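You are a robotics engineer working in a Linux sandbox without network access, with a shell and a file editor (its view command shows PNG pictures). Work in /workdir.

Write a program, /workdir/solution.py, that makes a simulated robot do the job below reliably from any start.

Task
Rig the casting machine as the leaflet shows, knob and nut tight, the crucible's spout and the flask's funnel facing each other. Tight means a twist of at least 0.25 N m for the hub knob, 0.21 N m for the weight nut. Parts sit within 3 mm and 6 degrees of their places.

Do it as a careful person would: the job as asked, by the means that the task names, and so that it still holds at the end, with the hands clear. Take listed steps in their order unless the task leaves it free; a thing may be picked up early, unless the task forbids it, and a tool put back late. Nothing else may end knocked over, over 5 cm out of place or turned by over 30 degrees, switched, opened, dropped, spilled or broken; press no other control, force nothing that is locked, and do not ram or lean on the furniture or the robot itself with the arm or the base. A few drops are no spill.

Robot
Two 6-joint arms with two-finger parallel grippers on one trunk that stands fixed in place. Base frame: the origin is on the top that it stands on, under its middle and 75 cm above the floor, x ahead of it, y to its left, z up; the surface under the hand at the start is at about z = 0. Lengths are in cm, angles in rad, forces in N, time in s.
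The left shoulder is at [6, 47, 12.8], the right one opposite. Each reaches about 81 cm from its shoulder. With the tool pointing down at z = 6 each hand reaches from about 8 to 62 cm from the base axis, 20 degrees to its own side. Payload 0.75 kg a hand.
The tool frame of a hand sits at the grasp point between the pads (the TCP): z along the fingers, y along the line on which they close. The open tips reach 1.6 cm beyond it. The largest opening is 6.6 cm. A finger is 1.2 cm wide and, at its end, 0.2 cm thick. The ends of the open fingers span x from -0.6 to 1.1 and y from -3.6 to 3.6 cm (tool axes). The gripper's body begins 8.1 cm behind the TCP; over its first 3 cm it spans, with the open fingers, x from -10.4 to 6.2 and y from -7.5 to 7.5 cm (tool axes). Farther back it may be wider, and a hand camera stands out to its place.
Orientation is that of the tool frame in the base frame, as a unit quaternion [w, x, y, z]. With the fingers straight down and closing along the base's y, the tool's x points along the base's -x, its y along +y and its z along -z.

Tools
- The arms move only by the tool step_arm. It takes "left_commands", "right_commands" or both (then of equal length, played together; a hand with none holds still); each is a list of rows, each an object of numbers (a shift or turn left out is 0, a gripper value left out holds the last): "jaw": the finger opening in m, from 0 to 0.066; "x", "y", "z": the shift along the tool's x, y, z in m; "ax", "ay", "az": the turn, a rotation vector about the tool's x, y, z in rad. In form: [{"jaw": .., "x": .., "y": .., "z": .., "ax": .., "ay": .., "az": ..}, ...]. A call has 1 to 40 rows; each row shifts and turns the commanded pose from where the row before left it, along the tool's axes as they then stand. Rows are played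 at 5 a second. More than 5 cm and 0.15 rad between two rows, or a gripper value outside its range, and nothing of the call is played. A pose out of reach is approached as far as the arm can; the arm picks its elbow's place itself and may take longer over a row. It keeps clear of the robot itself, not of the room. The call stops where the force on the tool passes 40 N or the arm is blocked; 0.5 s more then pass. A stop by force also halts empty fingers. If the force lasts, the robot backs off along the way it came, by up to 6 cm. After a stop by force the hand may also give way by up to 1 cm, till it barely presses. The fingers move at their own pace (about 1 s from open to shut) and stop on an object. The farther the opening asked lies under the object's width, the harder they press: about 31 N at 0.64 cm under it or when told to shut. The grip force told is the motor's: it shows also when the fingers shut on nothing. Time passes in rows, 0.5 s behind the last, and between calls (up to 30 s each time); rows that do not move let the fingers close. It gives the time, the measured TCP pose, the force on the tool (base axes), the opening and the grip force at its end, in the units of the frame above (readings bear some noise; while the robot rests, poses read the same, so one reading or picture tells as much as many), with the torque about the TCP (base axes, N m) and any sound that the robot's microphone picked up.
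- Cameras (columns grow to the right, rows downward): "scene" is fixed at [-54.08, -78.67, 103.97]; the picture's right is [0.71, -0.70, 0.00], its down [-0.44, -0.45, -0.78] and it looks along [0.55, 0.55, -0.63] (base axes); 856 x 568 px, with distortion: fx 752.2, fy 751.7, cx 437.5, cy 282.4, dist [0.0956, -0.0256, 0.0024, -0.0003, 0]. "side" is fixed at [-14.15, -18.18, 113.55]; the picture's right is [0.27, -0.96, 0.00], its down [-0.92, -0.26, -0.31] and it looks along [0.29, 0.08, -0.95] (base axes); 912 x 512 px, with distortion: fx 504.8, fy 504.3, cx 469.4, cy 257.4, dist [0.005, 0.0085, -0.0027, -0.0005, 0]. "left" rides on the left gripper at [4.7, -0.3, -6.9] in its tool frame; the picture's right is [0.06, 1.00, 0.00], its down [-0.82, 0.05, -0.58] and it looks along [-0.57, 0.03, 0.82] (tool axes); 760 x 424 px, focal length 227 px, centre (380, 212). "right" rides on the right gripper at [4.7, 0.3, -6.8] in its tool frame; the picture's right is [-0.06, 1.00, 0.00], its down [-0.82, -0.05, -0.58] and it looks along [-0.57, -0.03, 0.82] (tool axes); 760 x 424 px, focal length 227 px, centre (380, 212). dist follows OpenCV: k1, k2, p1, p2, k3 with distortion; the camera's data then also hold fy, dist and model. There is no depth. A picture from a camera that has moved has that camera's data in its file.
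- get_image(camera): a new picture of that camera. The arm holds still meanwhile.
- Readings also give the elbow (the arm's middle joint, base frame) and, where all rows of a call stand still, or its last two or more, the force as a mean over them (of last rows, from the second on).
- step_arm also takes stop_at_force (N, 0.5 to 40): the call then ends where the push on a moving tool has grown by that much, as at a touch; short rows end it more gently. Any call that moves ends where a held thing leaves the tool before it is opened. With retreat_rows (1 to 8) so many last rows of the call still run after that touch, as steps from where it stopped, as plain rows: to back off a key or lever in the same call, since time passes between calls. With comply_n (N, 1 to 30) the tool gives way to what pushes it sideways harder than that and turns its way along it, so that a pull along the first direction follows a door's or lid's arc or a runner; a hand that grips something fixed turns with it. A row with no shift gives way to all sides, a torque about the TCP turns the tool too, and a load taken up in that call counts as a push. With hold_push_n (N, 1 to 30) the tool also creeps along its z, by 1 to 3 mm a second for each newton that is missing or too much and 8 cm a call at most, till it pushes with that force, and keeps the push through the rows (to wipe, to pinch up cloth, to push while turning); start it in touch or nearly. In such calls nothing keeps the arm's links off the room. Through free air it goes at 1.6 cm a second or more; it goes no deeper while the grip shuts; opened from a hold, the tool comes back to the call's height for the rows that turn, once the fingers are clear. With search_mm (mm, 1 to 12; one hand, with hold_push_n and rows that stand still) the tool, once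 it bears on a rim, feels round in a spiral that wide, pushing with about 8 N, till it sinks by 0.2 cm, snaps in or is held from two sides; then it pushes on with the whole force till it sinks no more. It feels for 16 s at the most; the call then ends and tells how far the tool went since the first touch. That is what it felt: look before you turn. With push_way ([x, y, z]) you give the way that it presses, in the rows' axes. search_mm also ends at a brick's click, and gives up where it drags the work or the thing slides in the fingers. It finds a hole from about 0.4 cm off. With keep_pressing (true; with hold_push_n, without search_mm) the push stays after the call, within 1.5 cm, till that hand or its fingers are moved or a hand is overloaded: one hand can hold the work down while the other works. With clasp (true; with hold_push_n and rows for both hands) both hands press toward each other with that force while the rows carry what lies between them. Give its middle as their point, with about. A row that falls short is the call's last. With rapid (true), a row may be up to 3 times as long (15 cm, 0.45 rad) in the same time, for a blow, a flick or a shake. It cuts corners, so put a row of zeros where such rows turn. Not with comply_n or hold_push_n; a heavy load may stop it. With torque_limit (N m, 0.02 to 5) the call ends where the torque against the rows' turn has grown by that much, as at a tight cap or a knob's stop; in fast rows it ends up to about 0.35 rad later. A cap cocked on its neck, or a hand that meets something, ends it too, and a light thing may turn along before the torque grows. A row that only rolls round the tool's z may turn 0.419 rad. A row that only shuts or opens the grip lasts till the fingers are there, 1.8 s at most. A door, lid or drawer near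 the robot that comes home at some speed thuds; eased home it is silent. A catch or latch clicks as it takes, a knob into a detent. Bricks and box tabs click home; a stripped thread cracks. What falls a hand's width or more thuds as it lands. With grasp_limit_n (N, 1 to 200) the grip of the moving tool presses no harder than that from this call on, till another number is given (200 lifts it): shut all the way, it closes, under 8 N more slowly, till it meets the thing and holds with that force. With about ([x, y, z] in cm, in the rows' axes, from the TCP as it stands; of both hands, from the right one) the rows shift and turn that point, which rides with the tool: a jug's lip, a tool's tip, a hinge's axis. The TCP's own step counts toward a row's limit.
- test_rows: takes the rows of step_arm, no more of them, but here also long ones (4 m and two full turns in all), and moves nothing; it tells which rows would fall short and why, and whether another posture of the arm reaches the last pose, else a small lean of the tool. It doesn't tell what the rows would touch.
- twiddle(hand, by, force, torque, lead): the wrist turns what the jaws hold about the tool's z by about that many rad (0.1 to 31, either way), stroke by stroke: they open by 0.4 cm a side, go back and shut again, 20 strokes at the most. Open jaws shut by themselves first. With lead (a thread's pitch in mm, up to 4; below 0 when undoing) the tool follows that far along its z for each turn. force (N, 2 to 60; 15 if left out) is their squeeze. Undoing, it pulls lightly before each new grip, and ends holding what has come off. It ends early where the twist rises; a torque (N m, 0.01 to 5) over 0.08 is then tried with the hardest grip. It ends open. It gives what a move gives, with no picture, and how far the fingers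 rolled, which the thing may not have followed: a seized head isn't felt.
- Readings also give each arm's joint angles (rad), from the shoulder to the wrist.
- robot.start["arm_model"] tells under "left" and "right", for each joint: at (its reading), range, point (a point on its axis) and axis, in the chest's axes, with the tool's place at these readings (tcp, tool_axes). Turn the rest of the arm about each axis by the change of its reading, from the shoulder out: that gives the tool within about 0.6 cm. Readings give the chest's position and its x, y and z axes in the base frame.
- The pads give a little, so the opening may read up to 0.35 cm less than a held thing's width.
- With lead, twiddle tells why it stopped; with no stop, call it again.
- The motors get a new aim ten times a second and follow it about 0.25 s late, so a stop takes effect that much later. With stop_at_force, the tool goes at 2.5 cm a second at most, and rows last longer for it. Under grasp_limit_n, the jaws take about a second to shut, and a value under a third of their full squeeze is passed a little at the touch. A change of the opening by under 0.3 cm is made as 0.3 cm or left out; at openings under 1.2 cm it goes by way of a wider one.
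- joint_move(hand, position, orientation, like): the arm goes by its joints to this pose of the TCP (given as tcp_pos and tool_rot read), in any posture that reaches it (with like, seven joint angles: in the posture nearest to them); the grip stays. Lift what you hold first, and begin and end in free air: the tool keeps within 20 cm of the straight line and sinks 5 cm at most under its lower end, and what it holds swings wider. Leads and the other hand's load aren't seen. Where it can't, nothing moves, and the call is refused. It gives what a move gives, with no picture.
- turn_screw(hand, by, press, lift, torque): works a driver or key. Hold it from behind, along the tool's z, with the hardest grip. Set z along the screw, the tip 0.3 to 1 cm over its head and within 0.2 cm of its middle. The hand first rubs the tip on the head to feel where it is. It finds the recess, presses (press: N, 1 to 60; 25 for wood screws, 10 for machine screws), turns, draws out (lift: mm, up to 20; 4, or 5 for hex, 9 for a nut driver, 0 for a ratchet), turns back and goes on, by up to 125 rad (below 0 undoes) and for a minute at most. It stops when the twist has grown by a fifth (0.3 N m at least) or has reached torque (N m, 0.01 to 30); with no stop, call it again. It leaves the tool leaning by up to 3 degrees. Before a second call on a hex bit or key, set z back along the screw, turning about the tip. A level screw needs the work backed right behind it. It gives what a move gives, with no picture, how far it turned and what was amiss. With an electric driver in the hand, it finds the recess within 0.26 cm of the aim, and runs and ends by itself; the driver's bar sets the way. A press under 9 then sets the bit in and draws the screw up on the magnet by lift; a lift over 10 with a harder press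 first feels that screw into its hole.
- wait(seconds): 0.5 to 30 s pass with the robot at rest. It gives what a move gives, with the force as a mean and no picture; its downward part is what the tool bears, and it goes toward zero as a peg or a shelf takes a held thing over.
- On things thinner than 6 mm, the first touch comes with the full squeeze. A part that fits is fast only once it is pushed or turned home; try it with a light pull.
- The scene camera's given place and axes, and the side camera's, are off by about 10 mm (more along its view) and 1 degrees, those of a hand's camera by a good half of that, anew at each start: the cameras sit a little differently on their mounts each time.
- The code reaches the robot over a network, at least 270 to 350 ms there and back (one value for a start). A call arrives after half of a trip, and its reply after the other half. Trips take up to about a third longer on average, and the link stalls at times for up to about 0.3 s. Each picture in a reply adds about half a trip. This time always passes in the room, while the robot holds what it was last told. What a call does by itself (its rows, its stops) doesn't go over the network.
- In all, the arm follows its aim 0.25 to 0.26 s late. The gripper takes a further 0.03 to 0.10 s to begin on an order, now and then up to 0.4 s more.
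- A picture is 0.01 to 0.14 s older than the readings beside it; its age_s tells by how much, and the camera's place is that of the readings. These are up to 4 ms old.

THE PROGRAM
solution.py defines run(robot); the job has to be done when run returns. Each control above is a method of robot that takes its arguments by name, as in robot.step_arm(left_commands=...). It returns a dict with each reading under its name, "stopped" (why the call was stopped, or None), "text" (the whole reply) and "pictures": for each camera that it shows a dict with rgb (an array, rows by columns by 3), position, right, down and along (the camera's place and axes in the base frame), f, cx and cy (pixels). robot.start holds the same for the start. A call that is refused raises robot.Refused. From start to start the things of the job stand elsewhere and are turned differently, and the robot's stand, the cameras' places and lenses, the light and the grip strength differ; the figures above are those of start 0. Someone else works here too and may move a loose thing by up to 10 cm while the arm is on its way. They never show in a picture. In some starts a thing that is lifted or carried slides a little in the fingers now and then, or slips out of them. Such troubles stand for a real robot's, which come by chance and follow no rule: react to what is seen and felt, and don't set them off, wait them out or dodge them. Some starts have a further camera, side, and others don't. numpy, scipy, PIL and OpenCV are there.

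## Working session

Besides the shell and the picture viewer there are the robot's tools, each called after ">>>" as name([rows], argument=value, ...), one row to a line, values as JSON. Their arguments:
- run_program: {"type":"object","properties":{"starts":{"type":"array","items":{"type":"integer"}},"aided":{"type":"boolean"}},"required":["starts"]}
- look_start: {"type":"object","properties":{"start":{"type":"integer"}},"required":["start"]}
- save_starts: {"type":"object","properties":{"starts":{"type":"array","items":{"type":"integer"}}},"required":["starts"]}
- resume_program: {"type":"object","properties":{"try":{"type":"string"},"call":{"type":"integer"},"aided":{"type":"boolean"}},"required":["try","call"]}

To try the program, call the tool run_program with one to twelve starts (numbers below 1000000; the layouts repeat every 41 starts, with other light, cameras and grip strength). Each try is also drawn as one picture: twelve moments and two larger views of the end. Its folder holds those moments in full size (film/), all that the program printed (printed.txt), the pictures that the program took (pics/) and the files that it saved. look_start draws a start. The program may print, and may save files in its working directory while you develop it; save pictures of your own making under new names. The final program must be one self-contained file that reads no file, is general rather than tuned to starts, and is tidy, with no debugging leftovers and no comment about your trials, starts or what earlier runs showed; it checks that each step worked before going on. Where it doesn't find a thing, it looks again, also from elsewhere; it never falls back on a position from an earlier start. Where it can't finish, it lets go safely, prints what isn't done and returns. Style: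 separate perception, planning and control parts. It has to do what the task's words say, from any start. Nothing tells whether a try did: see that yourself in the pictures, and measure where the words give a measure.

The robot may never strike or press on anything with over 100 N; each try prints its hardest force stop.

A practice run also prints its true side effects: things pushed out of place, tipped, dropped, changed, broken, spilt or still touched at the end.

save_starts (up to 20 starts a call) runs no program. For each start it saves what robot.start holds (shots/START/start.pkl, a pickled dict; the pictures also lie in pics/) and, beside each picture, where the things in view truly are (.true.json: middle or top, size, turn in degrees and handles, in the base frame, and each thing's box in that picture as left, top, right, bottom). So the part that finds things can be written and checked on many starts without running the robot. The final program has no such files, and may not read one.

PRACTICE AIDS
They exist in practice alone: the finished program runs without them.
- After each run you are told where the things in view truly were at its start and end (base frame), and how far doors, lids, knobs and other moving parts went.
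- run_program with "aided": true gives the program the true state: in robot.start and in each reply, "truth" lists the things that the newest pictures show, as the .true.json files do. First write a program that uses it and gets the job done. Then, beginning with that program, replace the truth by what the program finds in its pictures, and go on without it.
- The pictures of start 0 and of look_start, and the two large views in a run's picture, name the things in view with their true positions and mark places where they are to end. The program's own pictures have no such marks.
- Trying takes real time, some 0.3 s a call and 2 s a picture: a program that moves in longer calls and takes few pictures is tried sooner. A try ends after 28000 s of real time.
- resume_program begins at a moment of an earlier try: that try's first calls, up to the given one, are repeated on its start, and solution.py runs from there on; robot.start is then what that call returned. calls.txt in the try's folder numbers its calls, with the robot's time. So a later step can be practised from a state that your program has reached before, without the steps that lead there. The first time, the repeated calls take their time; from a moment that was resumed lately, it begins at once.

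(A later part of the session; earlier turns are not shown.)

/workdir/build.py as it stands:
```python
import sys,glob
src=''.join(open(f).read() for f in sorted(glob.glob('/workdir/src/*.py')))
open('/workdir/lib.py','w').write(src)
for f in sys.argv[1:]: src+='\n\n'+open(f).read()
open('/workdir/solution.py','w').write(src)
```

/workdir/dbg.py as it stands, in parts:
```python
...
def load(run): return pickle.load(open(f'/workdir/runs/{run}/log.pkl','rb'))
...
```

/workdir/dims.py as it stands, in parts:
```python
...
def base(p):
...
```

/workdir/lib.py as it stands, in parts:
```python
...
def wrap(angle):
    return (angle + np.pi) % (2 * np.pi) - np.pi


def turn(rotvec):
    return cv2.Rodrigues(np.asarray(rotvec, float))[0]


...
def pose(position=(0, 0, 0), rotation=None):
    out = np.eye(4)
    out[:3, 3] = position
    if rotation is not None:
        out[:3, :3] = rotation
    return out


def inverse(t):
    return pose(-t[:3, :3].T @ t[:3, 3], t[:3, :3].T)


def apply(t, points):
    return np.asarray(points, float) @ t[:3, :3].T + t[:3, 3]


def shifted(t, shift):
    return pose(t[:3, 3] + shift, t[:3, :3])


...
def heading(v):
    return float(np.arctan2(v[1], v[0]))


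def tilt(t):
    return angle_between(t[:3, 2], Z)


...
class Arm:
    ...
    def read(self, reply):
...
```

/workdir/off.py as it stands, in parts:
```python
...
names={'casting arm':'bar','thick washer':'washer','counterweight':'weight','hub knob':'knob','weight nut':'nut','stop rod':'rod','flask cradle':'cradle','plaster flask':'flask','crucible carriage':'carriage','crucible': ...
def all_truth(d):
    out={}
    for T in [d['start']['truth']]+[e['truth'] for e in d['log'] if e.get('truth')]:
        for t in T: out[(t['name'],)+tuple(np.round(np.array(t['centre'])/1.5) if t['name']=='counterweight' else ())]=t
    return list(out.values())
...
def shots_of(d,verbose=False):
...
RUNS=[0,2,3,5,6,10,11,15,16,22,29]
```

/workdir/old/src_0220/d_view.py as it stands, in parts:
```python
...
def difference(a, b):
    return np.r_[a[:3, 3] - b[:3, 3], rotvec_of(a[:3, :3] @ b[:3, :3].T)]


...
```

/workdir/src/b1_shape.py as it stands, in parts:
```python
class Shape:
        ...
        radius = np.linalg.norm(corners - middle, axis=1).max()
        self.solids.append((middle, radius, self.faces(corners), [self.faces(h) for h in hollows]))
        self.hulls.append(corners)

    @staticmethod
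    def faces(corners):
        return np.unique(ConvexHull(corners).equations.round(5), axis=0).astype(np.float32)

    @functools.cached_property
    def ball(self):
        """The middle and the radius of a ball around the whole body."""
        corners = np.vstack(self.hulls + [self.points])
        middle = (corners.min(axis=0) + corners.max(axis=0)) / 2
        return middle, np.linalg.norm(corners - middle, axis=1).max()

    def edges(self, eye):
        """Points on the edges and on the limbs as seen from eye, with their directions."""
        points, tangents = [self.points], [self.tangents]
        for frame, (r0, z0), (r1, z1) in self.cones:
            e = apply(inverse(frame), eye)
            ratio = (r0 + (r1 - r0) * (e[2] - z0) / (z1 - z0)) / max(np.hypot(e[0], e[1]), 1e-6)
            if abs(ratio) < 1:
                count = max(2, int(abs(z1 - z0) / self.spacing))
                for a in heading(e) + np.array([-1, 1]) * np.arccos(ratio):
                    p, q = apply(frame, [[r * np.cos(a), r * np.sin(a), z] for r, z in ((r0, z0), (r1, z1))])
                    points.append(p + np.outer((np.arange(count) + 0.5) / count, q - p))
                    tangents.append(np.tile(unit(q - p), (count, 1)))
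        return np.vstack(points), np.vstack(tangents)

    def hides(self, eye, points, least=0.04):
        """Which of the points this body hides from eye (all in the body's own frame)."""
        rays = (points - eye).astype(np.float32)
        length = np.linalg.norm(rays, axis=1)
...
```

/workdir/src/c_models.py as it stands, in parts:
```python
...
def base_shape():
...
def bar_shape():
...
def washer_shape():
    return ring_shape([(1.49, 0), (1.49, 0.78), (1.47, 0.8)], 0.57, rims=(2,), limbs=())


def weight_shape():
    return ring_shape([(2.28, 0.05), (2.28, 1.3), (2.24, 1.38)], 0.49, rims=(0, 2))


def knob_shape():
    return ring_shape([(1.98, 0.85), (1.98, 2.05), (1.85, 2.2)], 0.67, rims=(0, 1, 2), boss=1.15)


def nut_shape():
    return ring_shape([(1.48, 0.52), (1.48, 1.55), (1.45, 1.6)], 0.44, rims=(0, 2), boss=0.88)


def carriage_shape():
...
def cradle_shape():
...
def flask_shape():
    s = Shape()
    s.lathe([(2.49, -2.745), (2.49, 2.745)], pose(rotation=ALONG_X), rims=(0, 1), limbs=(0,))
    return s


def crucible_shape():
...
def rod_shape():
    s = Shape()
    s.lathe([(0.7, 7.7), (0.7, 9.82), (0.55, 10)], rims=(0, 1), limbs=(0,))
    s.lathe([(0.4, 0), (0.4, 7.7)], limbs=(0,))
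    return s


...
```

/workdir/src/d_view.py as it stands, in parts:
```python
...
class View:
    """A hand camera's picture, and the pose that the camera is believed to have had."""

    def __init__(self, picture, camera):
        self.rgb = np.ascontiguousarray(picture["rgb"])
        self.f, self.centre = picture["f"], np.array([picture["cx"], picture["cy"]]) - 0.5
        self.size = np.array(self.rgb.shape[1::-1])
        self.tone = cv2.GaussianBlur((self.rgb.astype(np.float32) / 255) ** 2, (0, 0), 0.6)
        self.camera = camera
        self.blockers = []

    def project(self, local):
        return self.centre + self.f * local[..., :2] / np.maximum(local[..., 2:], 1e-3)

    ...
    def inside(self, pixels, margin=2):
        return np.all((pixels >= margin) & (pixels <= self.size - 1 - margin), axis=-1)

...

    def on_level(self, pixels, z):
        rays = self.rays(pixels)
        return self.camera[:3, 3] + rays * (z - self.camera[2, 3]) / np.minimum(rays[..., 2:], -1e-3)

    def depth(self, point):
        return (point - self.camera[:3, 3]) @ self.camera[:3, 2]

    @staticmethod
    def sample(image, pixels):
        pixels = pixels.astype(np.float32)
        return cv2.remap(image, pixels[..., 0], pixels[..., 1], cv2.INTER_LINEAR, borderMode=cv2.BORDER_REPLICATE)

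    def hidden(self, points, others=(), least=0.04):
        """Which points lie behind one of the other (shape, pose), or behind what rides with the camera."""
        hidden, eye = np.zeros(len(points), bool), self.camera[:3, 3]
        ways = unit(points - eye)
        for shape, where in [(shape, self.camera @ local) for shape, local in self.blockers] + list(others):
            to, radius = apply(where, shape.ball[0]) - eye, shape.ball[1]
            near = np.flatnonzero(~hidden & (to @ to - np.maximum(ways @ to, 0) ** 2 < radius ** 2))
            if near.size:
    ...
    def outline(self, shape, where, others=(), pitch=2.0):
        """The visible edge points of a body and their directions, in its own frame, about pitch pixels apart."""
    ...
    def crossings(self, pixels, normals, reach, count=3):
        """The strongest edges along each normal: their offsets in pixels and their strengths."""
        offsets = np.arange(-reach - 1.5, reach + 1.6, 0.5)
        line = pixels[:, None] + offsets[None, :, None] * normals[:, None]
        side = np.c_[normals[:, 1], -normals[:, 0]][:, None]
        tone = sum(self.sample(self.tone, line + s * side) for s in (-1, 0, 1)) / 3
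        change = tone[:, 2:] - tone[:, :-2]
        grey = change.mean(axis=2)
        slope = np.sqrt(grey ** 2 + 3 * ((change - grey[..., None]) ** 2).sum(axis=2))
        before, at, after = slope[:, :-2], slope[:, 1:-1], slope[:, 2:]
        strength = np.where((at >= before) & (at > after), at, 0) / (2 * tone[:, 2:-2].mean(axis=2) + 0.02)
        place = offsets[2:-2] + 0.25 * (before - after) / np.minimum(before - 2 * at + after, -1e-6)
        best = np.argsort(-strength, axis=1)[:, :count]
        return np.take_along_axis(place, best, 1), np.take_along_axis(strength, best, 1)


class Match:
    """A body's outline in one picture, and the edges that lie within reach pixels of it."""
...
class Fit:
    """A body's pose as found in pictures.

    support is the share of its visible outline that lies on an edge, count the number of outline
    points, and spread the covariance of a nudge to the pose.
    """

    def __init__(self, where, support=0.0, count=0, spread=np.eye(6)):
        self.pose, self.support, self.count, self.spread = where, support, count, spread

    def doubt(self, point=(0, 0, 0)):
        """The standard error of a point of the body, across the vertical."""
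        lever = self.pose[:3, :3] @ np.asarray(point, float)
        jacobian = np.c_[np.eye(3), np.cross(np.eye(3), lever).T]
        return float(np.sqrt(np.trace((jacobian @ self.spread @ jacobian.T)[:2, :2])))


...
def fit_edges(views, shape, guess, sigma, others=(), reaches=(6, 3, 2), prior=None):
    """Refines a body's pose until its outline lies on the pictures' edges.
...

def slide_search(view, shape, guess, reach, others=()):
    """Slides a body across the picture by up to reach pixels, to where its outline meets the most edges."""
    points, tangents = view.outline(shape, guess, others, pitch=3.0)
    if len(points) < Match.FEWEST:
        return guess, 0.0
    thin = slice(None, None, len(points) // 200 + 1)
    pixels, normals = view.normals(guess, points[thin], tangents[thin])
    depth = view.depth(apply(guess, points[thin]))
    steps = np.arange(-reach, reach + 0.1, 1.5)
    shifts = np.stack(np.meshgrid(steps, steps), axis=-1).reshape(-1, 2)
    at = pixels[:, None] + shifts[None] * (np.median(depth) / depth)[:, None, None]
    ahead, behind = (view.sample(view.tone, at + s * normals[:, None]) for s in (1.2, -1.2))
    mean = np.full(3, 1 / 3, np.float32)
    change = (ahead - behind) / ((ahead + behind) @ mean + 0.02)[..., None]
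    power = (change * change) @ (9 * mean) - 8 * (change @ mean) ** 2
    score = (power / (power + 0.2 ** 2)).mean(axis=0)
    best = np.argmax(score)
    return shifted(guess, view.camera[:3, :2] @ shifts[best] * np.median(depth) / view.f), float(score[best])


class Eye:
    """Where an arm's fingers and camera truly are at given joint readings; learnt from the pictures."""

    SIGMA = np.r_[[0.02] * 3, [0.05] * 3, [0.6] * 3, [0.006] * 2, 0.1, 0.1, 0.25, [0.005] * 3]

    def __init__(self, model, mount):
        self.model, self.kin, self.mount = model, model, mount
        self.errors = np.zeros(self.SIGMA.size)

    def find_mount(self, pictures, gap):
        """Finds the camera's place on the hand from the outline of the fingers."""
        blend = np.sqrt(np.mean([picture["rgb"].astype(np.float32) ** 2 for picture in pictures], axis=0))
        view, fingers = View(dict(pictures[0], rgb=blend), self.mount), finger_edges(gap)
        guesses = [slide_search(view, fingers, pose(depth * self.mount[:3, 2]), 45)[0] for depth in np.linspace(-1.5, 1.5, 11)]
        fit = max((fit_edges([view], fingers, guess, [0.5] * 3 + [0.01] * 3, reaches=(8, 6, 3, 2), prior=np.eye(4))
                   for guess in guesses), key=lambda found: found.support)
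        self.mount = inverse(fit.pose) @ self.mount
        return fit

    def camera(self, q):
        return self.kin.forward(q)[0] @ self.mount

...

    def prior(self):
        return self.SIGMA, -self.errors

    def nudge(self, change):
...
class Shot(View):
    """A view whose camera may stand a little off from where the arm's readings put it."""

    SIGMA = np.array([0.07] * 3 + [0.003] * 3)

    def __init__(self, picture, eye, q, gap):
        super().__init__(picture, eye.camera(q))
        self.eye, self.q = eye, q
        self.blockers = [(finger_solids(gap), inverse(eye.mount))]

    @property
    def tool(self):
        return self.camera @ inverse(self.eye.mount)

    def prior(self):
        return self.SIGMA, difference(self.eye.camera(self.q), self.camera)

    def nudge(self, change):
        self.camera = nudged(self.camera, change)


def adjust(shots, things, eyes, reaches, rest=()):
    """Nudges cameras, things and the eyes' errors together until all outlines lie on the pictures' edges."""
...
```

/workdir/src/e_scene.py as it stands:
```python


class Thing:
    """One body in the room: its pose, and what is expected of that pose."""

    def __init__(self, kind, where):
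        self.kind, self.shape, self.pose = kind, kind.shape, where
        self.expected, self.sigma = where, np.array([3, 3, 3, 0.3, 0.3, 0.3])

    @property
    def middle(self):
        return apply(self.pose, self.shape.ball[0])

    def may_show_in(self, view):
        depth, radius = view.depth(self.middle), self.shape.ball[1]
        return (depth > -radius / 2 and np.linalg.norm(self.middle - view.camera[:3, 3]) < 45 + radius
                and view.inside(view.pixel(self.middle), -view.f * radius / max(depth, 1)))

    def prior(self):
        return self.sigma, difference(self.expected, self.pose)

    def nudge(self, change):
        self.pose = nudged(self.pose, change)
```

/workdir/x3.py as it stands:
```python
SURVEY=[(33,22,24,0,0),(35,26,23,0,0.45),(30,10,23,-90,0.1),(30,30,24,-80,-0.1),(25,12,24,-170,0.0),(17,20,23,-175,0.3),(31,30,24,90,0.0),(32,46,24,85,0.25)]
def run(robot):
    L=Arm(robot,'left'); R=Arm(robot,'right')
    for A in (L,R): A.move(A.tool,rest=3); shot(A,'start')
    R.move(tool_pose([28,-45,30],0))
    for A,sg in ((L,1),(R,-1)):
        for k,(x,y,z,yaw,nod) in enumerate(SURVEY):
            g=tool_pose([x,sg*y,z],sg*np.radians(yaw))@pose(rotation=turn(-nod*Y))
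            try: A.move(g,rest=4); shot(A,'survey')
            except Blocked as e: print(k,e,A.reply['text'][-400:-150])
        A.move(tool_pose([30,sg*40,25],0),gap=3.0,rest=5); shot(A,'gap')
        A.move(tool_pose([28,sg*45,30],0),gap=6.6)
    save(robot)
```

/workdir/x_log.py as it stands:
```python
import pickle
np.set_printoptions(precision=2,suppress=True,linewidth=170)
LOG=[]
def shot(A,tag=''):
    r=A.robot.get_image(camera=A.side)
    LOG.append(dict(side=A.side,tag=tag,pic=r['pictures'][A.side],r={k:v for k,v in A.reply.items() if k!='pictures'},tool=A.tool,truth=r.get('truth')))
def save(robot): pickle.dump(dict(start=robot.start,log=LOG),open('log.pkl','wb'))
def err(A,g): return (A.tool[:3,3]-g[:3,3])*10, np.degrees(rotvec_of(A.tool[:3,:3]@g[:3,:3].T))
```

View /tmp/m.png

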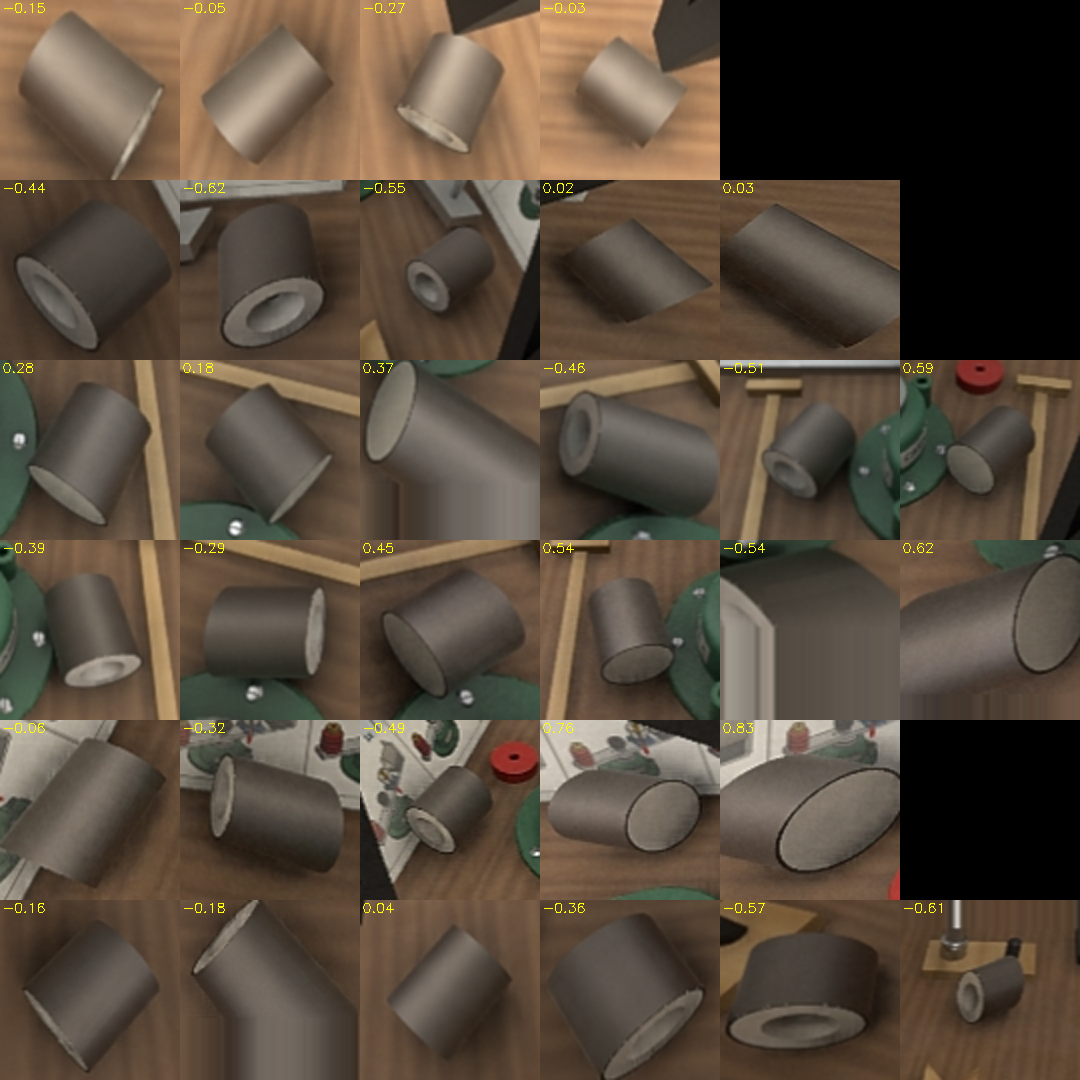

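```bash
cd /workdir && python3 - <<'E'
p='/workdir/src/b1_shape.py'; s=open(p).read()
s=s.replace('''    def edges(self, eye):''','''    @functools.cached_property
    def skin(self):
        """Points all over the outside of the solids, about 0.4 cm apart."""
        points = []
        for corners in self.hulls:
            for a, b, c in corners[ConvexHull(corners).simplices]:
                count = int(max(np.linalg.norm(b - a), np.linalg.norm(c - a), np.linalg.norm(c - b)) / 0.3) + 1
                u, v = np.array(np.triu_indices(count + 1)) / count
                points.append(a + np.outer(u, b - a) + np.outer(1 - v, c - a))
        points = np.vstack(points)
        return points[np.unique(np.round(points / 0.4), axis=0, return_index=True)[1]]

    def lowest(self, rotation):
        """The height of the lowest point over the origin when the body is so turned."""
        return min((corners @ rotation[2]).min() for corners in self.hulls)

    def edges(self, eye):''')
open(p,'w').write(s)

p='/workdir/src/d_view.py'; s=open(p).read()
s=s.replace("self.tone = cv2.GaussianBlur((self.rgb.astype(np.float32) / 255) ** 2, (0, 0), 0.6)","self.tone = cv2.GaussianBlur((self.rgb.astype(np.float32) ** 2).astype(np.uint16), (0, 0), 0.6)")
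s=s.replace('''    @staticmethod
    def sample(image, pixels):
        pixels = pixels.astype(np.float32)
        return cv2.remap(image, pixels[..., 0], pixels[..., 1], cv2.INTER_LINEAR, borderMode=cv2.BORDER_REPLICATE)
''','''    def light(self, pixels):
        """The linear light, from 0 to 1, at an array of pixels."""
        pixels = pixels.astype(np.float32)
        tone = cv2.remap(self.tone, pixels[..., 0], pixels[..., 1], cv2.INTER_LINEAR, borderMode=cv2.BORDER_REPLICATE)
        return tone * np.float32(255 ** -2)

    @functools.cached_property
    def ridges(self):
        """For each of some directions, how clearly an edge runs across it at each pixel (0 to 255)."""
        tone = self.tone * np.float32(255 ** -2)
        mean = np.full(3, 1 / 3, np.float32)
        across, down = (cv2.Sobel(tone, -1, dx, 1 - dx, scale=1 / 8) / (tone @ mean + 0.01)[..., None] for dx in (1, 0))
        layers = []
        for angle in np.arange(self.DIRECTIONS) * np.pi / self.DIRECTIONS:
            c, s = np.float32(np.cos(angle)), np.float32(np.sin(angle))
            power, stray = ((change * change) @ (9 * mean) - 8 * (change @ mean) ** 2
                            for change in (c * across + s * down, c * down - s * across))
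            clear = power / (power + 2 * stray + 0.2 ** 2)
            layers.append(cv2.dilate((255 * clear).astype(np.uint8), np.ones((2, 2))))
        return np.array(layers)

    def silhouette(self, bodies, grow=0):
        """Which pixels the bodies (shape, pose) cover."""
        mask = np.zeros(self.size[::-1], np.uint8)
        for shape, where in bodies:
            for corners in shape.hulls:
                seen = apply(inverse(self.camera) @ where, corners)
                if (seen[:, 2] > 0.3).sum() > 2:
                    pixels = np.clip(self.project(seen[seen[:, 2] > 0.3]), -9000, 9000)
                    cv2.fillConvexPoly(mask, cv2.convexHull(np.round(pixels).astype(np.int32)), 1)
        return cv2.dilate(mask, np.ones((2 * grow + 1,) * 2)) > 0

    def look_up(self, image, points):
        """An image's values where the points show, and zero for those outside the picture."""
        seen = apply(inverse(self.camera), points)
        pixels = np.round(self.project(seen))
        shown = self.inside(pixels, 0) & (seen[..., 2] > 1)
        column, row = np.moveaxis(np.where(shown[..., None], pixels, 0).astype(int), -1, 0)
        return image[row, column] * shown
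''')
s=s.replace("tone = sum(self.sample(self.tone, line + s * side) for s in (-1, 0, 1)) / 3","tone = sum(self.light(line + s * side) for s in (-1, 0, 1)) / 3")
s=s.replace('''believed to have had."""
''','''believed to have had."""

    DIRECTIONS = 8
''')
a=s.index('def slide_search('); b=s.index('class Eye:')
s=s[:a]+'''def slide(views, shape, guess, shifts, others=(), least=0):
    """Tries a body at many shifts; gives the pose whose outline meets the most edges, and that share.

    An outline of under least points counts as that long.
    """
    total, count = np.zeros(len(shifts)), 0
    for view in views:
        points, tangents = view.outline(shape, guess, others, pitch=4.0)
        thin = slice(None, None, len(points) // 120 + 1)
        pixels, normals = view.normals(guess, points[thin], tangents[thin])
        seen = apply(inverse(view.camera) @ guess, points[thin]).astype(np.float32)
        moves = (shifts @ view.camera[:3, :3]).astype(np.float32)
        scale = np.float32(view.f) / np.maximum(seen[:, 2:] + moves[:, 2], 1)
        column, row = (np.clip((seen[:, i, None] + moves[:, i]) * scale + np.float32(view.centre[i] + 1), 0,
                               view.size[i] - 1).astype(np.int32) for i in (0, 1))
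        layer = np.round(np.arctan2(normals[:, 1], normals[:, 0]) * view.DIRECTIONS / np.pi).astype(np.int32)
        index = ((layer % view.DIRECTIONS)[:, None] * int(view.size[1]) + row) * int(view.size[0]) + column
        total += view.ridges.ravel().take(index).sum(axis=0)
        count += len(pixels)
    best = np.argmax(total)
    return shifted(guess, shifts[best]), total[best] / 255 / max(count, least, Match.FEWEST)


def lattice(reach, pitch, axes=np.eye(3)):
    """Shifts of up to reach along each of three axes."""
    steps = [np.arange(-(r // p), r // p + 0.5) * p for r, p in np.broadcast(reach, pitch)]
    return np.stack(np.meshgrid(*steps), axis=-1).reshape(-1, 3) @ axes.T


'''+s[b:]
s=s.replace('''        guesses = [slide_search(view, fingers, pose(depth * self.mount[:3, 2]), 45)[0] for depth in np.linspace(-1.5, 1.5, 11)]
''','''        shifts = lattice((1.5, 1.5, 0), 0.05, self.mount[:3, :3])
        guesses = [slide([view], fingers, pose(depth * self.mount[:3, 2]), shifts)[0] for depth in np.linspace(-1.5, 1.5, 11)]
''')
s=s.replace('''        self.errors = np.zeros(self.SIGMA.size)
''','''        self.errors = np.zeros(self.SIGMA.size)
        self.table_tint = None
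''')
s=s.replace('''    def camera(self, q):
        return self.kin''','''    def find_table_tint(self, shots):
        """Notes how the table top looks to this camera: the commonest colour under the hand."""
        spots = lattice((12, 12, 0), 0.7)
        tints = np.vstack([shot.look_up(shot.tint[..., i] * ~shot.blocked, spots + shot.camera[:3, 3] * [1, 1, 0])
                           for shot in shots for i in [0]]).T
        self.table_tint = None

    def camera(self, q):
        return self.kin''') if False else s
s=s.replace('''    def camera(self, q):
        return self.kin''','''    def find_table_tint(self, shots):
        """Notes how the table top looks to this camera: it is what most of the pictures show."""
        tints = np.vstack([shot.tint()[shot.table_pixels()][::20] for shot in shots])
        tint = np.median(tints, axis=0)
        for reach in (0.2, 0.1, 0.06):
            tint = np.median(tints[np.linalg.norm(tints[:, 1:] - tint[1:], axis=1) < reach], axis=0)
        self.table_tint = tint

    def camera(self, q):
        return self.kin''')
s=s.replace('''    def prior(self):
        return self.SIGMA, difference(self.eye.camera(self.q), self.camera)
''','''    def tint(self):
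        """Each pixel's brightness, and its red and its blue against its green, as logarithms."""
        red, green, blue = np.moveaxis(np.log(cv2.GaussianBlur(self.rgb, (0, 0), 0.8) + np.float32(4)), 2, 0)
        return np.dstack([(red + green + blue) / 3, red - green, blue - green])

    def unblocked(self):
        return ~self.silhouette([(shape, self.camera @ local) for shape, local in self.blockers], 3)

    def table_pixels(self):
        spots = self.on_level(np.dstack(np.meshgrid(*map(np.arange, self.size))), 0)
        return self.unblocked() & (abs(spots[..., 0] - 30) < 25) & (abs(spots[..., 1]) < 45)

    @functools.cached_property
    def colours(self):
        """Each pixel's colours as flags, judged against the table top; none where the hand is in the way."""
        light, red, blue = np.moveaxis(self.tint() - self.eye.table_tint.astype(np.float32), 2, 0)
        grey = (red > -0.36) & (red < -0.09) & (blue > 0.06) & (blue < 0.38)
        tests = {SEEN: True, BARE: np.hypot(red, blue) < 0.075,
                 WOOD: (red > -0.14) & (red < 0.08) & (blue < -0.06) & (blue > -0.4) & (light > -0.3),
                 RED: red > 0.3, GREEN: (red < -0.36) & (blue < 0.25), BLUE: (red < -0.25) & (blue > 0.4),
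                 YELLOW: (blue < -0.4) & (red < 0.3), GREY: grey,
                 PALE: grey & (light > -0.15), DARK: grey & (light < -0.15)}
        return (sum(np.uint16(flag) * test for flag, test in tests.items()) * self.unblocked()).astype(np.uint16)

    def prior(self):
        return self.SIGMA, difference(self.eye.camera(self.q), self.camera)
''')
open(p,'w').write(s)

p='/workdir/src/c_models.py'; s=open(p).read()
s+='''

SEEN, BARE, WOOD, RED, GREEN, BLUE, YELLOW, GREY, PALE, DARK = 1 << np.arange(10, dtype=np.uint16)


class Kind:
    """A sort of thing.

    colour is the flag that most of it shows, patch the length and width that it covers at the height
    level when it stands on the table, and period the turn about its z after which it looks the same.
    """

    def __init__(self, name, shape, colour, patch, level, period=2 * np.pi, count=1):
        self.name, self.shape, self.colour, self.patch, self.level = name, shape, colour, patch, level
        self.period, self.count = period, count


BASE = Kind("base", base_shape(), GREEN, (13, 13), 0.6)
BAR = Kind("casting arm", bar_shape(), GREY, (30, 3.5), 1.5)
WASHER = Kind("washer", washer_shape(), PALE, (2.6, 2.6), 1.2, period=0)
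KNOB = Kind("hub knob", knob_shape(), DARK, (3.6, 3.6), 2.0, period=0)
WEIGHT = Kind("weight", weight_shape(), RED, (4, 4), 1.4, period=0, count=3)
NUT = Kind("weight nut", nut_shape(), YELLOW, (2.6, 2.6), 1.6, period=0)
CARRIAGE = Kind("carriage", carriage_shape(), BLUE, (4.6, 4.6), 1.2, period=np.pi)
CRADLE = Kind("cradle", cradle_shape(), DARK, (4.8, 4.8), 1.4, period=np.pi)
FLASK = Kind("flask", flask_shape(), GREY, (5, 5), 2.8, period=np.pi)
CRUCIBLE = Kind("crucible", crucible_shape(), GREY, (4.2, 4.2), 3.0)
ROD = Kind("stop rod", rod_shape(), YELLOW, (1.4, 1.4), 9.8, period=0)
PARTS = BAR, WEIGHT, CARRIAGE, ROD, NUT, CRUCIBLE, CRADLE, KNOB, FLASK, WASHER
'''
open(p,'w').write(s)
E
cat > src/f_find.py <<'E'


class Plan:
    """A grid over the table top, onto which pictures are laid."""

    PITCH = 0.5
    LOW, HIGH = np.array([-10.0, -76.0]), np.array([74.0, 82.0])
    SPOTS = np.dstack(np.meshgrid(*map(np.arange, LOW, HIGH, (PITCH, PITCH)), indexing="ij"))
    FARTHEST = 55.0

    def __init__(self, shots, known):
        """What the known things cover in the shots is left out."""
        self.shots = shots
        self.colours = [shot.colours * ~shot.silhouette([thing.body for thing in known if thing.may_show_in(shot)], 2)
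                        for shot in shots]

    def layer(self, z):
        """The colour flags that each shot shows at each spot at the height z."""
        points = np.dstack([self.SPOTS, np.full(self.SPOTS.shape[:2], z)])
        return np.array([shot.look_up(colours, points) * (np.linalg.norm(points - shot.camera[:3, 3], axis=2) < self.FARTHEST)
                         for shot, colours in zip(self.shots, self.colours)])

    def share(self, colour, z):
        """The share of the shots that show the colour at each spot at the height z."""
        flags = self.layer(z)
        return (((flags & colour) > 0).sum(axis=0) / ((flags > 0).sum(axis=0) + 0.25)).astype(np.float32)

    def patches(self, kind, z, count):
        """The places, with their turns, that look most like a patch of this kind's colour and size."""
        share, (length, width) = self.share(kind.colour, z), kind.patch
        yaws = np.arange(0, np.pi, 0.04) if length > 2 * width else [0.0]
        offsets = lattice((length / 2 + 2, length / 2 + 2, 0), self.PITCH)
        responses = []
        for yaw in yaws:
            along, across = np.abs(offsets @ turn(yaw * Z))[:, :2].T
            outside = np.hypot(np.maximum(along - (length - width) / 2, 0), across) - width / 2
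            core, rim = outside < 0.1, (outside > 0.6) & (outside < 2)
            kernel = (core / core.sum() - 0.8 * rim / rim.sum()).reshape(int(len(offsets) ** 0.5), -1).T
            responses.append(cv2.filter2D(share, -1, kernel))
        response, turned = np.max(responses, axis=0), np.argmax(responses, axis=0)
        for _ in range(count):
            peak = np.unravel_index(np.argmax(response), response.shape)
            if response[peak] < 0.12:
                return
            yield np.r_[self.SPOTS[peak], z], yaws[turned[peak]]
            response[np.linalg.norm(self.SPOTS - self.SPOTS[peak], axis=2) < max(0.4 * length, 2.5)] = 0


def attitudes(kind, yaw, tilts):
    """Rotations in which a thing may lie, leaning by each of the tilts."""
    if kind is BAR:
        return [turn((yaw + end) * Z) @ turn(way * lean * X) for end in (0, np.pi) for lean in tilts for way in {1, -1 if lean else 1}]
    yaws = np.arange(0, kind.period - 0.01, np.pi / 12) if kind.period else [0.0]
    leans = [lean * np.array([np.cos(a), np.sin(a), 0]) for lean in tilts
             for a in np.linspace(0, 2 * np.pi, max(1, round(13 * np.sin(lean))), endpoint=False)]
    return [turn(lean) @ turn(yaw * Z) for lean in leans for yaw in yaws]


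def cover(shots, kind, where, others):
    """The share of a thing's visible surface that has its colour."""
    skin = kind.shape.skin[kind.shape.skin[:, 2] > 7.7] if kind is ROD else kind.shape.skin
    middle = skin.mean(axis=0)
    points = apply(where, middle + 0.85 * (skin[::len(skin) // 150 + 1] - middle))
    flags = np.concatenate([shot.look_up(shot.colours, points[~shot.hidden(points, others)]) for shot in shots])
    return ((flags & kind.colour) > 0).sum() / max((flags > 0).sum(), 10)


def best_views(shots, point, count):
    """The shots that show a point from nearest by."""
    around = point + lattice(1.5, (1.5, 1.5, 3))
    merits = [(shot.look_up(shot.colours, around) > 0).mean() / np.linalg.norm(shot.camera[:3, 3] - point) for shot in shots]
    return [shots[i] for i in np.argsort(merits)[::-1][:count] if merits[i] > 0.006]


def examine(shots, kind, spot, yaw, tilts, others):
    """Fits a thing of this kind to what shows at a spot; gives the likeliest Fit."""
    shape, size = kind.shape, kind.shape.ball[1]
    shots = best_views(shots, spot, 8 if kind is BAR else 5)
    trials = []
    for rotation in attitudes(kind, yaw, tilts):
        middle = rotation @ (np.array([0, 0, kind.level - 1]) if kind is ROD else shape.skin.mean(axis=0))
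        guess = pose([*(spot - middle)[:2], 0.6 - shape.lowest(rotation)], rotation)
        shifts = lattice((4, 1.2, 0.75), (0.4, 0.2, 0.25), turn(yaw * Z)) if kind is BAR else lattice((1.4, 1.4, 0.6), (0.2, 0.2, 0.3))
        trials.append(slide(shots[:3], shape, guess, shifts, others))
    fits = [Fit(pose(spot))]
    for guess, _ in sorted(trials, key=lambda trial: -trial[1])[:4]:
        if kind is BAR:
            guess = fit_edges(shots, shape, guess, [0.1, 0.1, 2, 0.2, 0.2, 0.2], others, (14, 10, 6, 4)).pose
            guess = slide(shots, shape, guess, lattice((6, 0.3, 0.3), 0.15, guess[:3, :3]), others)[0]
        fits.append(fit_edges(shots, shape, guess, [1, 1, 1, 0.3, 0.3, 0.3], others, (5, 3, 2)))
    best = max(fits, key=lambda fit: fit.support)
    best.cover = cover(shots, kind, best.pose, others) if best.count else 0
    return best
E
python3 - <<'E'
p='/workdir/src/e_scene.py'; s=open(p).read()
s=s.replace('''    @property
    def middle''','''    @property
    def body(self):
        return self.shape, self.pose

    @property
    def middle''')
open(p,'w').write(s)
E
python3 build.py x_log.py x3.py
cat >> off.py <<'E'
KIND=dict(base=BASE,bar=BAR,washer=WASHER,weight=WEIGHT,knob=KNOB,nut=NUT,carriage=CARRIAGE,cradle=CRADLE,flask=FLASK,crucible=CRUCIBLE,rod=ROD)
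def truth_of(T,kind,p):
    c=[t for t in T if KIND.get(names.get(t['name'])) is kind]
    if not c: return None,99
    m=apply(p,kind.shape.ball[0]); t=min(c,key=lambda t:np.linalg.norm(m-t['centre'])); return t,np.linalg.norm(m-t['centre'])
E
cat > /tmp/d.py <<'E'
from off import *
import sys
for s in map(int,sys.argv[1:]) if len(sys.argv)>1 else RUNS:
    d=load('010_start%d'%s); eyes,shots=shots_of(d,True); c=pickle.load(open('runs/010_start%d/cal.pkl'%s,'rb')); T=all_truth(d)
    for v,C in zip(shots,c['cams']): v.camera=C
    for E in eyes.values(): E.find_table_tint([v for v in shots if v.eye is E])
    known=[Thing(BASE,c['things'][0][1])]
    plan=Plan(shots,known)
    for kind in PARTS:
        t0=time.time()
        for spot,yaw in plan.patches(kind,kind.level,kind.count+2):
            F=examine(shots,kind,spot,yaw,[0,0.33] if kind is BAR else [0],[k.body for k in known])
            t,e=truth_of(T,kind,F.pose)
            print('%d %-12s'%(s,kind.name),spot[:2],'sup %.2f cov %.2f n %4d'%(F.support,F.cover,F.count),'err %.1f'%e,'tilt %.0f/%s'%(np.degrees(tilt(F.pose)),t and t['tilt']),'yaw %.0f/%s'%(np.degrees(heading(F.pose[:3,0])),t and t['yaw']),'%.1fs'%(time.time()-t0))
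E
./py /tmp/d.py 0
```

```text
left mount 0.94 [-0.05 -0.25 -0.21  0.15  0.09  0.16] [0.   0.   0.01 0.07 0.07 0.06]
right mount 0.93 [-0.4   0.43  0.62  0.84 -0.56 -0.54] [0.   0.   0.01 0.07 0.06 0.05]
0 casting arm  [26. -3.] sup 0.89 cov 0.90 n 2012 err 0.4 tilt 0/0 yaw -170/-170.0 1.2s
0 casting arm  [73.5 30.5] sup 0.48 cov 0.52 n  607 err 55.6 tilt 35/0 yaw -89/-170.0 1.6s
0 casting arm  [52. -8.] sup 0.37 cov 0.88 n 1624 err 20.5 tilt 32/0 yaw -90/-170.0 2.2s
0 weight       [38.  37.5] sup 0.82 cov 0.99 n  483 err 0.3 tilt 2/0 yaw 6/7.0 0.1s
0 weight       [30.5 18. ] sup 0.82 cov 1.00 n  497 err 0.4 tilt 1/0 yaw -3/-105.0 0.1s
0 weight       [13.5 21.5] sup 0.83 cov 1.00 n  433 err 0.4 tilt 1/0 yaw 5/-9.0 0.2s
0 weight       [ 27.5 -76. ] sup 0.57 cov 0.17 n  122 err 93.3 tilt 13/0 yaw -8/-105.0 0.2s
0 weight       [13.5 19. ] sup 0.38 cov 0.80 n  390 err 1.9 tilt 4/0 yaw 3/-9.0 0.2s
0 carriage     [ 45.5 -34.5] sup 0.78 cov 0.99 n  934 err 0.4 tilt 1/0 yaw 39/40.0 0.2s
0 carriage     [ 47.  -36.5] sup 0.47 cov 0.99 n  815 err 0.3 tilt 8/0 yaw 41/40.0 0.4s
0 carriage     [ 44.  -32.5] sup 0.46 cov 0.94 n  942 err 0.9 tilt 3/0 yaw 40/40.0 0.5s
0 stop rod     [24. 69.] sup 0.30 cov 0.16 n  155 err 35.8 tilt 5/0 yaw 0/-97.0 0.1s
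0 stop rod     [44.5 40. ] sup 0.71 cov 0.86 n  243 err 0.3 tilt 0/0 yaw -3/-97.0 0.1s
0 stop rod     [ 36.5 -65. ] sup 0.29 cov 0.08 n  167 err 104.0 tilt 4/0 yaw -0/-97.0 0.1s
0 weight nut   [30. 11.] sup 0.45 cov 0.89 n  350 err 1.0 tilt 14/40 yaw 14/88.0 0.1s
0 weight nut   [21. 80.] sup 0.70 cov 0.77 n   99 err 69.6 tilt 4/40 yaw -1/88.0 0.1s
0 weight nut   [ 38.5 -76. ] sup 0.49 cov 0.22 n  102 err 85.9 tilt 6/40 yaw 1/88.0 0.1s
0 crucible     [ 43. -16.] sup 0.74 cov 0.97 n  728 err 0.5 tilt 0/0 yaw 21/21.0 0.3s
0 crucible     [ 26.5 -15.5] sup 0.15 cov 0.84 n  965 err 17.1 tilt 6/0 yaw -147/21.0 0.4s
0 crucible     [43.5  0.5] sup 0.20 cov 0.45 n  693 err 15.8 tilt 2/0 yaw -165/21.0 0.6s
0 cradle       [  0.5 -13. ] sup 0.79 cov 0.96 n  786 err 0.5 tilt 0/0 yaw 120/-60.0 0.2s
0 cradle       [  3. -12.] sup 0.79 cov 0.96 n  784 err 0.5 tilt 0/0 yaw 120/-60.0 0.3s
0 cradle       [28.5 30.5] sup 0.22 cov 0.42 n  817 err 50.3 tilt 4/0 yaw 48/-60.0 0.5s
0 hub knob     [28.5 30. ] sup 0.35 cov 0.92 n  667 err 0.6 tilt 26/44 yaw 12/110.0 0.1s
0 hub knob     [  0.5 -13. ] sup 0.25 cov 0.95 n  573 err 51.9 tilt 3/44 yaw 7/110.0 0.1s
0 hub knob     [4.  0.5] sup 0.19 cov 0.88 n  547 err 39.7 tilt 7/44 yaw 2/110.0 0.1s
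0 flask        [ 43. -16.] sup 0.25 cov 0.54 n  545 err 17.1 tilt 11/0 yaw 32/-104.0 0.2s
0 flask        [43.  0.] sup 0.23 cov 0.44 n  475 err 22.6 tilt 5/0 yaw 6/-104.0 0.3s
0 flask        [  2.5 -12.5] sup 0.30 cov 0.73 n  511 err 25.5 tilt 3/0 yaw 16/-104.0 0.4s
0 washer       [45.5 34. ] sup 0.82 cov 0.86 n  213 err 0.3 tilt 2/0 yaw 5/72.0 0.1s
0 washer       [ 36.5 -47. ] sup 0.45 cov 0.71 n  226 err 80.7 tilt 13/0 yaw 2/72.0 0.1s
0 washer       [ 27. -12.] sup 0.17 cov 0.72 n  297 err 49.4 tilt 8/0 yaw 6/72.0 0.1s
```

```bash
cd /workdir && python3 - <<'E'
p='/workdir/src/d_view.py'; s=open(p).read()
s=s.replace('''                 YELLOW: (blue < -0.4) & (red < 0.3), GREY: grey,
''','''                 YELLOW: (blue < -0.4) & (red < 0.3), GREY: (red > -0.36) & (blue - red > 0.11) & (abs(blue + red) < 0.15),
''')
s=s.replace('''    def __init__(self, where, support=0.0, count=0, spread=np.eye(6)):
        self.pose, self.support, self.count, self.spread = where, support, count, spread
''','''    def __init__(self, where, support=0.0, count=0, spread=np.eye(6)):
        self.pose, self.support, self.count, self.spread = where, support, count, spread
        self.cover = 0.0
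''')
s=s.replace('''    points, and spread the covariance of a nudge to the pose.
''','''    points, spread the covariance of a nudge to the pose, and cover the share that has the right colour.
''')
open(p,'w').write(s)
p='/workdir/src/f_find.py'; s=open(p).read()
a=s.index('def examine(')
s=s[:a]+'''def examine(shots, kind, spot, yaw, tilts, others=()):
    """Fits a thing of this kind to what shows at a spot; gives the likeliest Fit."""
    shape, large = kind.shape, kind.patch[0] > 10
    shots = best_views(shots, spot, 8 if large else 5)
    shifts = (lattice((4, 1.2, 0.75), (0.4, 0.2, 0.25), turn(yaw * Z)) if kind is BAR else
              lattice((3.6, 3.6, 1.5), (0.3, 0.3, 1.5)) if large else lattice((1.4, 1.4, 0.6), (0.2, 0.2, 0.3)))
    trials = []
    for rotation in attitudes(kind, yaw, tilts):
        middle = rotation @ kind.shape.hulls[0].mean(axis=0)
        guess = pose([*(spot - middle)[:2], 0.6 - shape.lowest(rotation)], rotation)
        trials.append(slide(shots[:3], shape, guess, shifts, others))
    fits = [Fit(pose(spot))]
    for guess, _ in sorted(trials, key=lambda trial: -trial[1])[:5]:
        if large:
            guess = fit_edges(shots, shape, guess, [1, 1, 2, 0.2, 0.2, 0.2], others, (14, 10, 6, 4)).pose
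        if kind is BAR:
            guess = slide(shots, shape, guess, lattice((6, 0.3, 0.3), 0.15, guess[:3, :3]), others)[0]
        fits.append(fit_edges(shots, shape, guess, [1, 1, 1, 0.3, 0.3, 0.3], others, (5, 3, 2)))
    best = max(fits, key=lambda fit: fit.support)
    best.cover = cover(shots, kind, best.pose, others) if best.count else 0.0
    return best


class Scene:
    """What is known of the room: the base, the parts, and whatever else stands on the table."""

    def __init__(self, eyes):
        self.eyes, self.things, self.base = eyes, [], None
        self.top = np.ones(Plan.SPOTS.shape[:2], bool)

    def all_of(self, kind):
        return [thing for thing in self.things if thing.kind is kind]

    def bodies(self, *but):
        return [thing.body for thing in self.things if thing not in but]

    def missing(self):
        return [kind for kind in PARTS if len(self.all_of(kind)) < kind.count]

    def find_base(self, shots):
        """Finds the base in each shot by itself, and learns the arms' errors from that; gives the shots that show it."""
        fits = {}
        for shot in shots:
            for spot, yaw in Plan([shot], []).patches(BASE, 2.0, 2):
                fit = examine([shot], BASE, spot, yaw, [0])
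                if fit.support > 0.5 and fit.cover > 0.4 and fit.count > 200:
                    fits[shot] = fit
                    break
        agreeing = [[shot for shot in fits if np.all(abs(difference(fits[shot].pose, fit.pose)) < [7, 7, 7, 0.25, 0.25, 0.25])]
                    for fit in fits.values()]
        showing = max(agreeing, key=len, default=[])
        if showing:
            first = fits[showing[0]].pose
            self.base = Thing(BASE, pose(first[:3, 3] * [1, 1, 0], turn(heading(first[:3, 0]) * Z)))
            self.base.sigma = np.array([9, 9, 0.01, 1e-3, 1e-3, 1])
            self.things = [self.base]
            for shot in showing:
                shot.camera = self.base.pose @ inverse(fits[shot].pose) @ shot.camera
            adjust(showing, self.things, self.eyes, (2, 2))
            for shot in set(shots) - set(showing):
                shot.camera = shot.eye.camera(shot.q)
        return showing

    def find_top(self, shots):
        """Finds how far the table top goes."""
        bare = cv2.morphologyEx((Plan(shots, []).share(BARE, 0) > 0.5).astype(np.uint8), cv2.MORPH_OPEN, np.ones((7, 7)))
        _, labels, stats, _ = cv2.connectedComponentsWithStats(bare)
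        top = np.zeros_like(bare)
        cv2.fillConvexPoly(top, cv2.convexHull(cv2.findNonZero((labels == 1 + np.argmax(stats[1:, 4])).astype(np.uint8))), 1)
        self.top = top > 0

    def find_parts(self, shots, kinds, tilts):
        """Adds the things of these kinds that the shots show; tells whether there were any."""
        before = len(self.things)
        for kind in kinds:
            wanted = kind.count - len(self.all_of(kind))
            patches = Plan(shots, self.things).patches(kind, kind.level, wanted + 4, self.top)
            fits = [examine(shots, kind, spot, yaw, tilts[:2] if kind is BAR else tilts[:1], self.bodies()) for spot, yaw in patches]
            fits = [self.leaning(shots, kind, fit, tilts) for fit in fits if fit.cover > 0.5]
            for fit in sorted(fits, key=lambda fit: -fit.support * fit.cover ** 0.5):
                if self.credible(kind, fit) and len(self.all_of(kind)) < kind.count:
                    self.things.append(Thing(kind, fit.pose))
        return len(self.things) > before

    def leaning(self, shots, kind, fit, tilts):
        """The better of a fit and one that has the thing lean."""
        if kind is BAR or len(tilts) < 2 or (kind.period and fit.support > 0.65):
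            return fit
        spot = apply(fit.pose, kind.shape.hulls[0].mean(axis=0))
        return max(fit, examine(shots, kind, spot, 0, tilts[1:], self.bodies()), key=lambda found: found.support)

    def credible(self, kind, fit):
        middle = apply(fit.pose, kind.shape.hulls[0].mean(axis=0))
        taken = any(np.linalg.norm(apply(thing.pose, thing.shape.hulls[0].mean(axis=0)) - middle) < 1.5 for thing in self.things)
        floor = fit.pose[2, 3] + kind.shape.lowest(fit.pose[:3, :3])
        return fit.support > 0.55 and fit.cover > 0.55 and fit.count > 100 and -0.6 < floor < 8 and not taken
'''
s=s.replace("def patches(self, kind, z, count):","def patches(self, kind, z, count, within=True):")
s=s.replace("response, turned = np.max(responses, axis=0), np.argmax(responses, axis=0)","response, turned = np.max(responses, axis=0) * within, np.argmax(responses, axis=0)")
open(p,'w').write(s)
E
python3 build.py x_log.py x3.py
cat > /tmp/d.py <<'E'
from off import *
import sys,resource
for s in map(int,sys.argv[1:]) if len(sys.argv)>1 else RUNS:
    t0=time.time(); d=load('010_start%d'%s); eyes,shots=shots_of(d); T=all_truth(d)
    for E in eyes.values(): E.find_table_tint([v for v in shots if v.eye is E])
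    S=Scene(list(eyes.values())); sh=S.find_base(shots); S.find_top(shots)
    print(s,'base',S.base.pose[:2,3],'%.0f'%np.degrees(heading(S.base.pose[:3,0])),[shots.index(v) for v in sh],'%.1fs'%(time.time()-t0))
    for k in range(3):
        new=S.find_parts(shots,S.missing(),[0,0.35,0.7,1.1,1.57])
        if not new: break
        adjust(shots,S.things,S.eyes,(6,4,3,2))
        print('   missing',[k.name for k in S.missing()],'%.1fs'%(time.time()-t0))
    out=[]
    for th in S.things[1:]:
        t,e=truth_of(T,th.kind,th.pose); F=fit_edges(best_views(shots,th.middle,5),th.shape,th.pose,[.1]*3+[.1]*3,S.bodies(th),reaches=(2,))
        dy=wrap((heading(th.pose[:3,0])-np.radians(t['yaw']))*2*np.pi/th.kind.period)*th.kind.period/2/np.pi if th.kind.period and t else 0
        bad=e>0.9 or abs(dy)>0.05 or (th.kind is not FLASK and abs(np.degrees(tilt(th.pose))-t['tilt'])>4)
        out.append('%s%s %.2f'%('!!' if bad else '',th.kind.name.split()[-1][:5],F.support)+(' e%.1f dy%.0f tilt%.0f/%s'%(e,np.degrees(dy),np.degrees(tilt(th.pose)),t and t['tilt']) if bad else ''))
    print('   ',', '.join(out))
print(resource.getrusage(0).ru_maxrss/1e3)
E
./py /tmp/d.py 0 2 3 5 6 > /tmp/o1 2>&1 & ./py /tmp/d.py 10 11 15 16 22 29 > /tmp/o2 2>&1; wait; cat /tmp/o1 /tmp/o2
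```

```text
0 base [36.95  6.5 ] -90 [0, 1, 2, 3, 8, 11] 4.6s
   missing [] 42.3s
    arm 0.91, weigh 0.82, weigh 0.83, weigh 0.82, carri 0.78, rod 0.70, nut 0.73, cruci 0.74, cradl 0.79, knob 0.64, flask 0.65, washe 0.82
2 base [32.85 11.7 ] -90 [0, 2, 3, 4, 8, 10, 11, 12] 3.1s
   missing ['stop rod', 'weight nut', 'washer'] 38.0s
    arm 0.87, weigh 0.86, weigh 0.82, weigh 0.82, carri 0.81, cruci 0.76, cradl 0.79, knob 0.68, flask 0.70
3 base [38.07 -3.42] -90 [0, 2, 3, 8, 9, 10, 11] 4.9s
   missing [] 41.3s
    arm 0.84, weigh 0.82, weigh 0.79, weigh 0.84, carri 0.80, rod 0.62, !!nut 0.85 e0.3 dy0 tilt8/0, cruci 0.77, cradl 0.70, knob 0.68, flask 0.61, washe 0.84
5 base [38.36  6.73] -90 [0, 1, 2, 3, 8, 10, 11] 4.0s
   missing ['weight', 'stop rod', 'weight nut'] 40.7s
    arm 0.84, weigh 0.75, carri 0.80, cruci 0.70, cradl 0.74, knob 0.64, flask 0.65, washe 0.89
6 base [37.59  6.06] -90 [0, 1, 2, 3, 8, 10, 11, 12] 4.7s
   missing ['cradle', 'flask'] 44.6s
   missing [] 55.7s
    arm 0.84, weigh 0.84, weigh 0.83, weigh 0.77, carri 0.83, rod 0.71, !!nut 0.62 e0.7 dy0 tilt58/53, cruci 0.69, knob 0.69, washe 0.86, cradl 0.82, flask 0.67
325.936
10 base [37.88  6.48] -90 [0, 1, 2, 3, 4, 8, 10, 11] 4.4s
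   missing ['washer'] 48.3s
    arm 0.89, weigh 0.84, weigh 0.80, weigh 0.85, carri 0.78, rod 0.66, !!nut 0.75 e0.3 dy0 tilt5/0, cruci 0.68, cradl 0.69, knob 0.65, flask 0.64
11 base [37.71  1.79] -90 [0, 1, 2, 3, 4, 8, 10, 11, 12] 4.3s
   missing ['stop rod', 'hub knob'] 39.9s
   missing [] 42.4s
    arm 0.80, weigh 0.83, weigh 0.80, weigh 0.81, carri 0.82, nut 0.76, cruci 0.77, cradl 0.74, flask 0.65, washe 0.93, rod 0.64, knob 0.64
15 base [38.35 -3.46] -90 [0, 1, 2, 3, 8, 9, 10, 11] 4.8s
   missing [] 43.8s
    arm 0.85, weigh 0.83, weigh 0.80, weigh 0.85, carri 0.79, rod 0.64, nut 0.72, cruci 0.75, cradl 0.76, knob 0.69, flask 0.66, washe 0.93
16 base [37.38  6.35] -90 [0, 2, 3, 8, 10, 11, 12] 4.3s
   missing ['hub knob'] 43.3s
    arm 0.85, weigh 0.80, weigh 0.78, weigh 0.81, carri 0.78, rod 0.71, nut 0.73, cruci 0.77, cradl 0.82, flask 0.65, washe 0.93
22 base [32.89  6.32] -90 [0, 2, 3, 8, 10, 11, 12] 3.5s
   missing ['weight nut', 'washer'] 40.4s
   missing ['weight nut'] 41.9s
    arm 0.87, weigh 0.83, weigh 0.84, weigh 0.81, carri 0.81, rod 0.75, cruci 0.76, cradl 0.81, knob 0.67, flask 0.67, washe 0.91
29 base [37.93 26.29] -89 [0, 3, 6, 10, 12] 4.1s
   missing ['crucible', 'flask'] 41.5s
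   missing [] 55.9s
    arm 0.87, weigh 0.76, weigh 0.82, weigh 0.83, carri 0.86, rod 0.67, nut 0.78, cradl 0.80, knob 0.73, washe 0.89, cruci 0.73, flask 0.68
327.512
```

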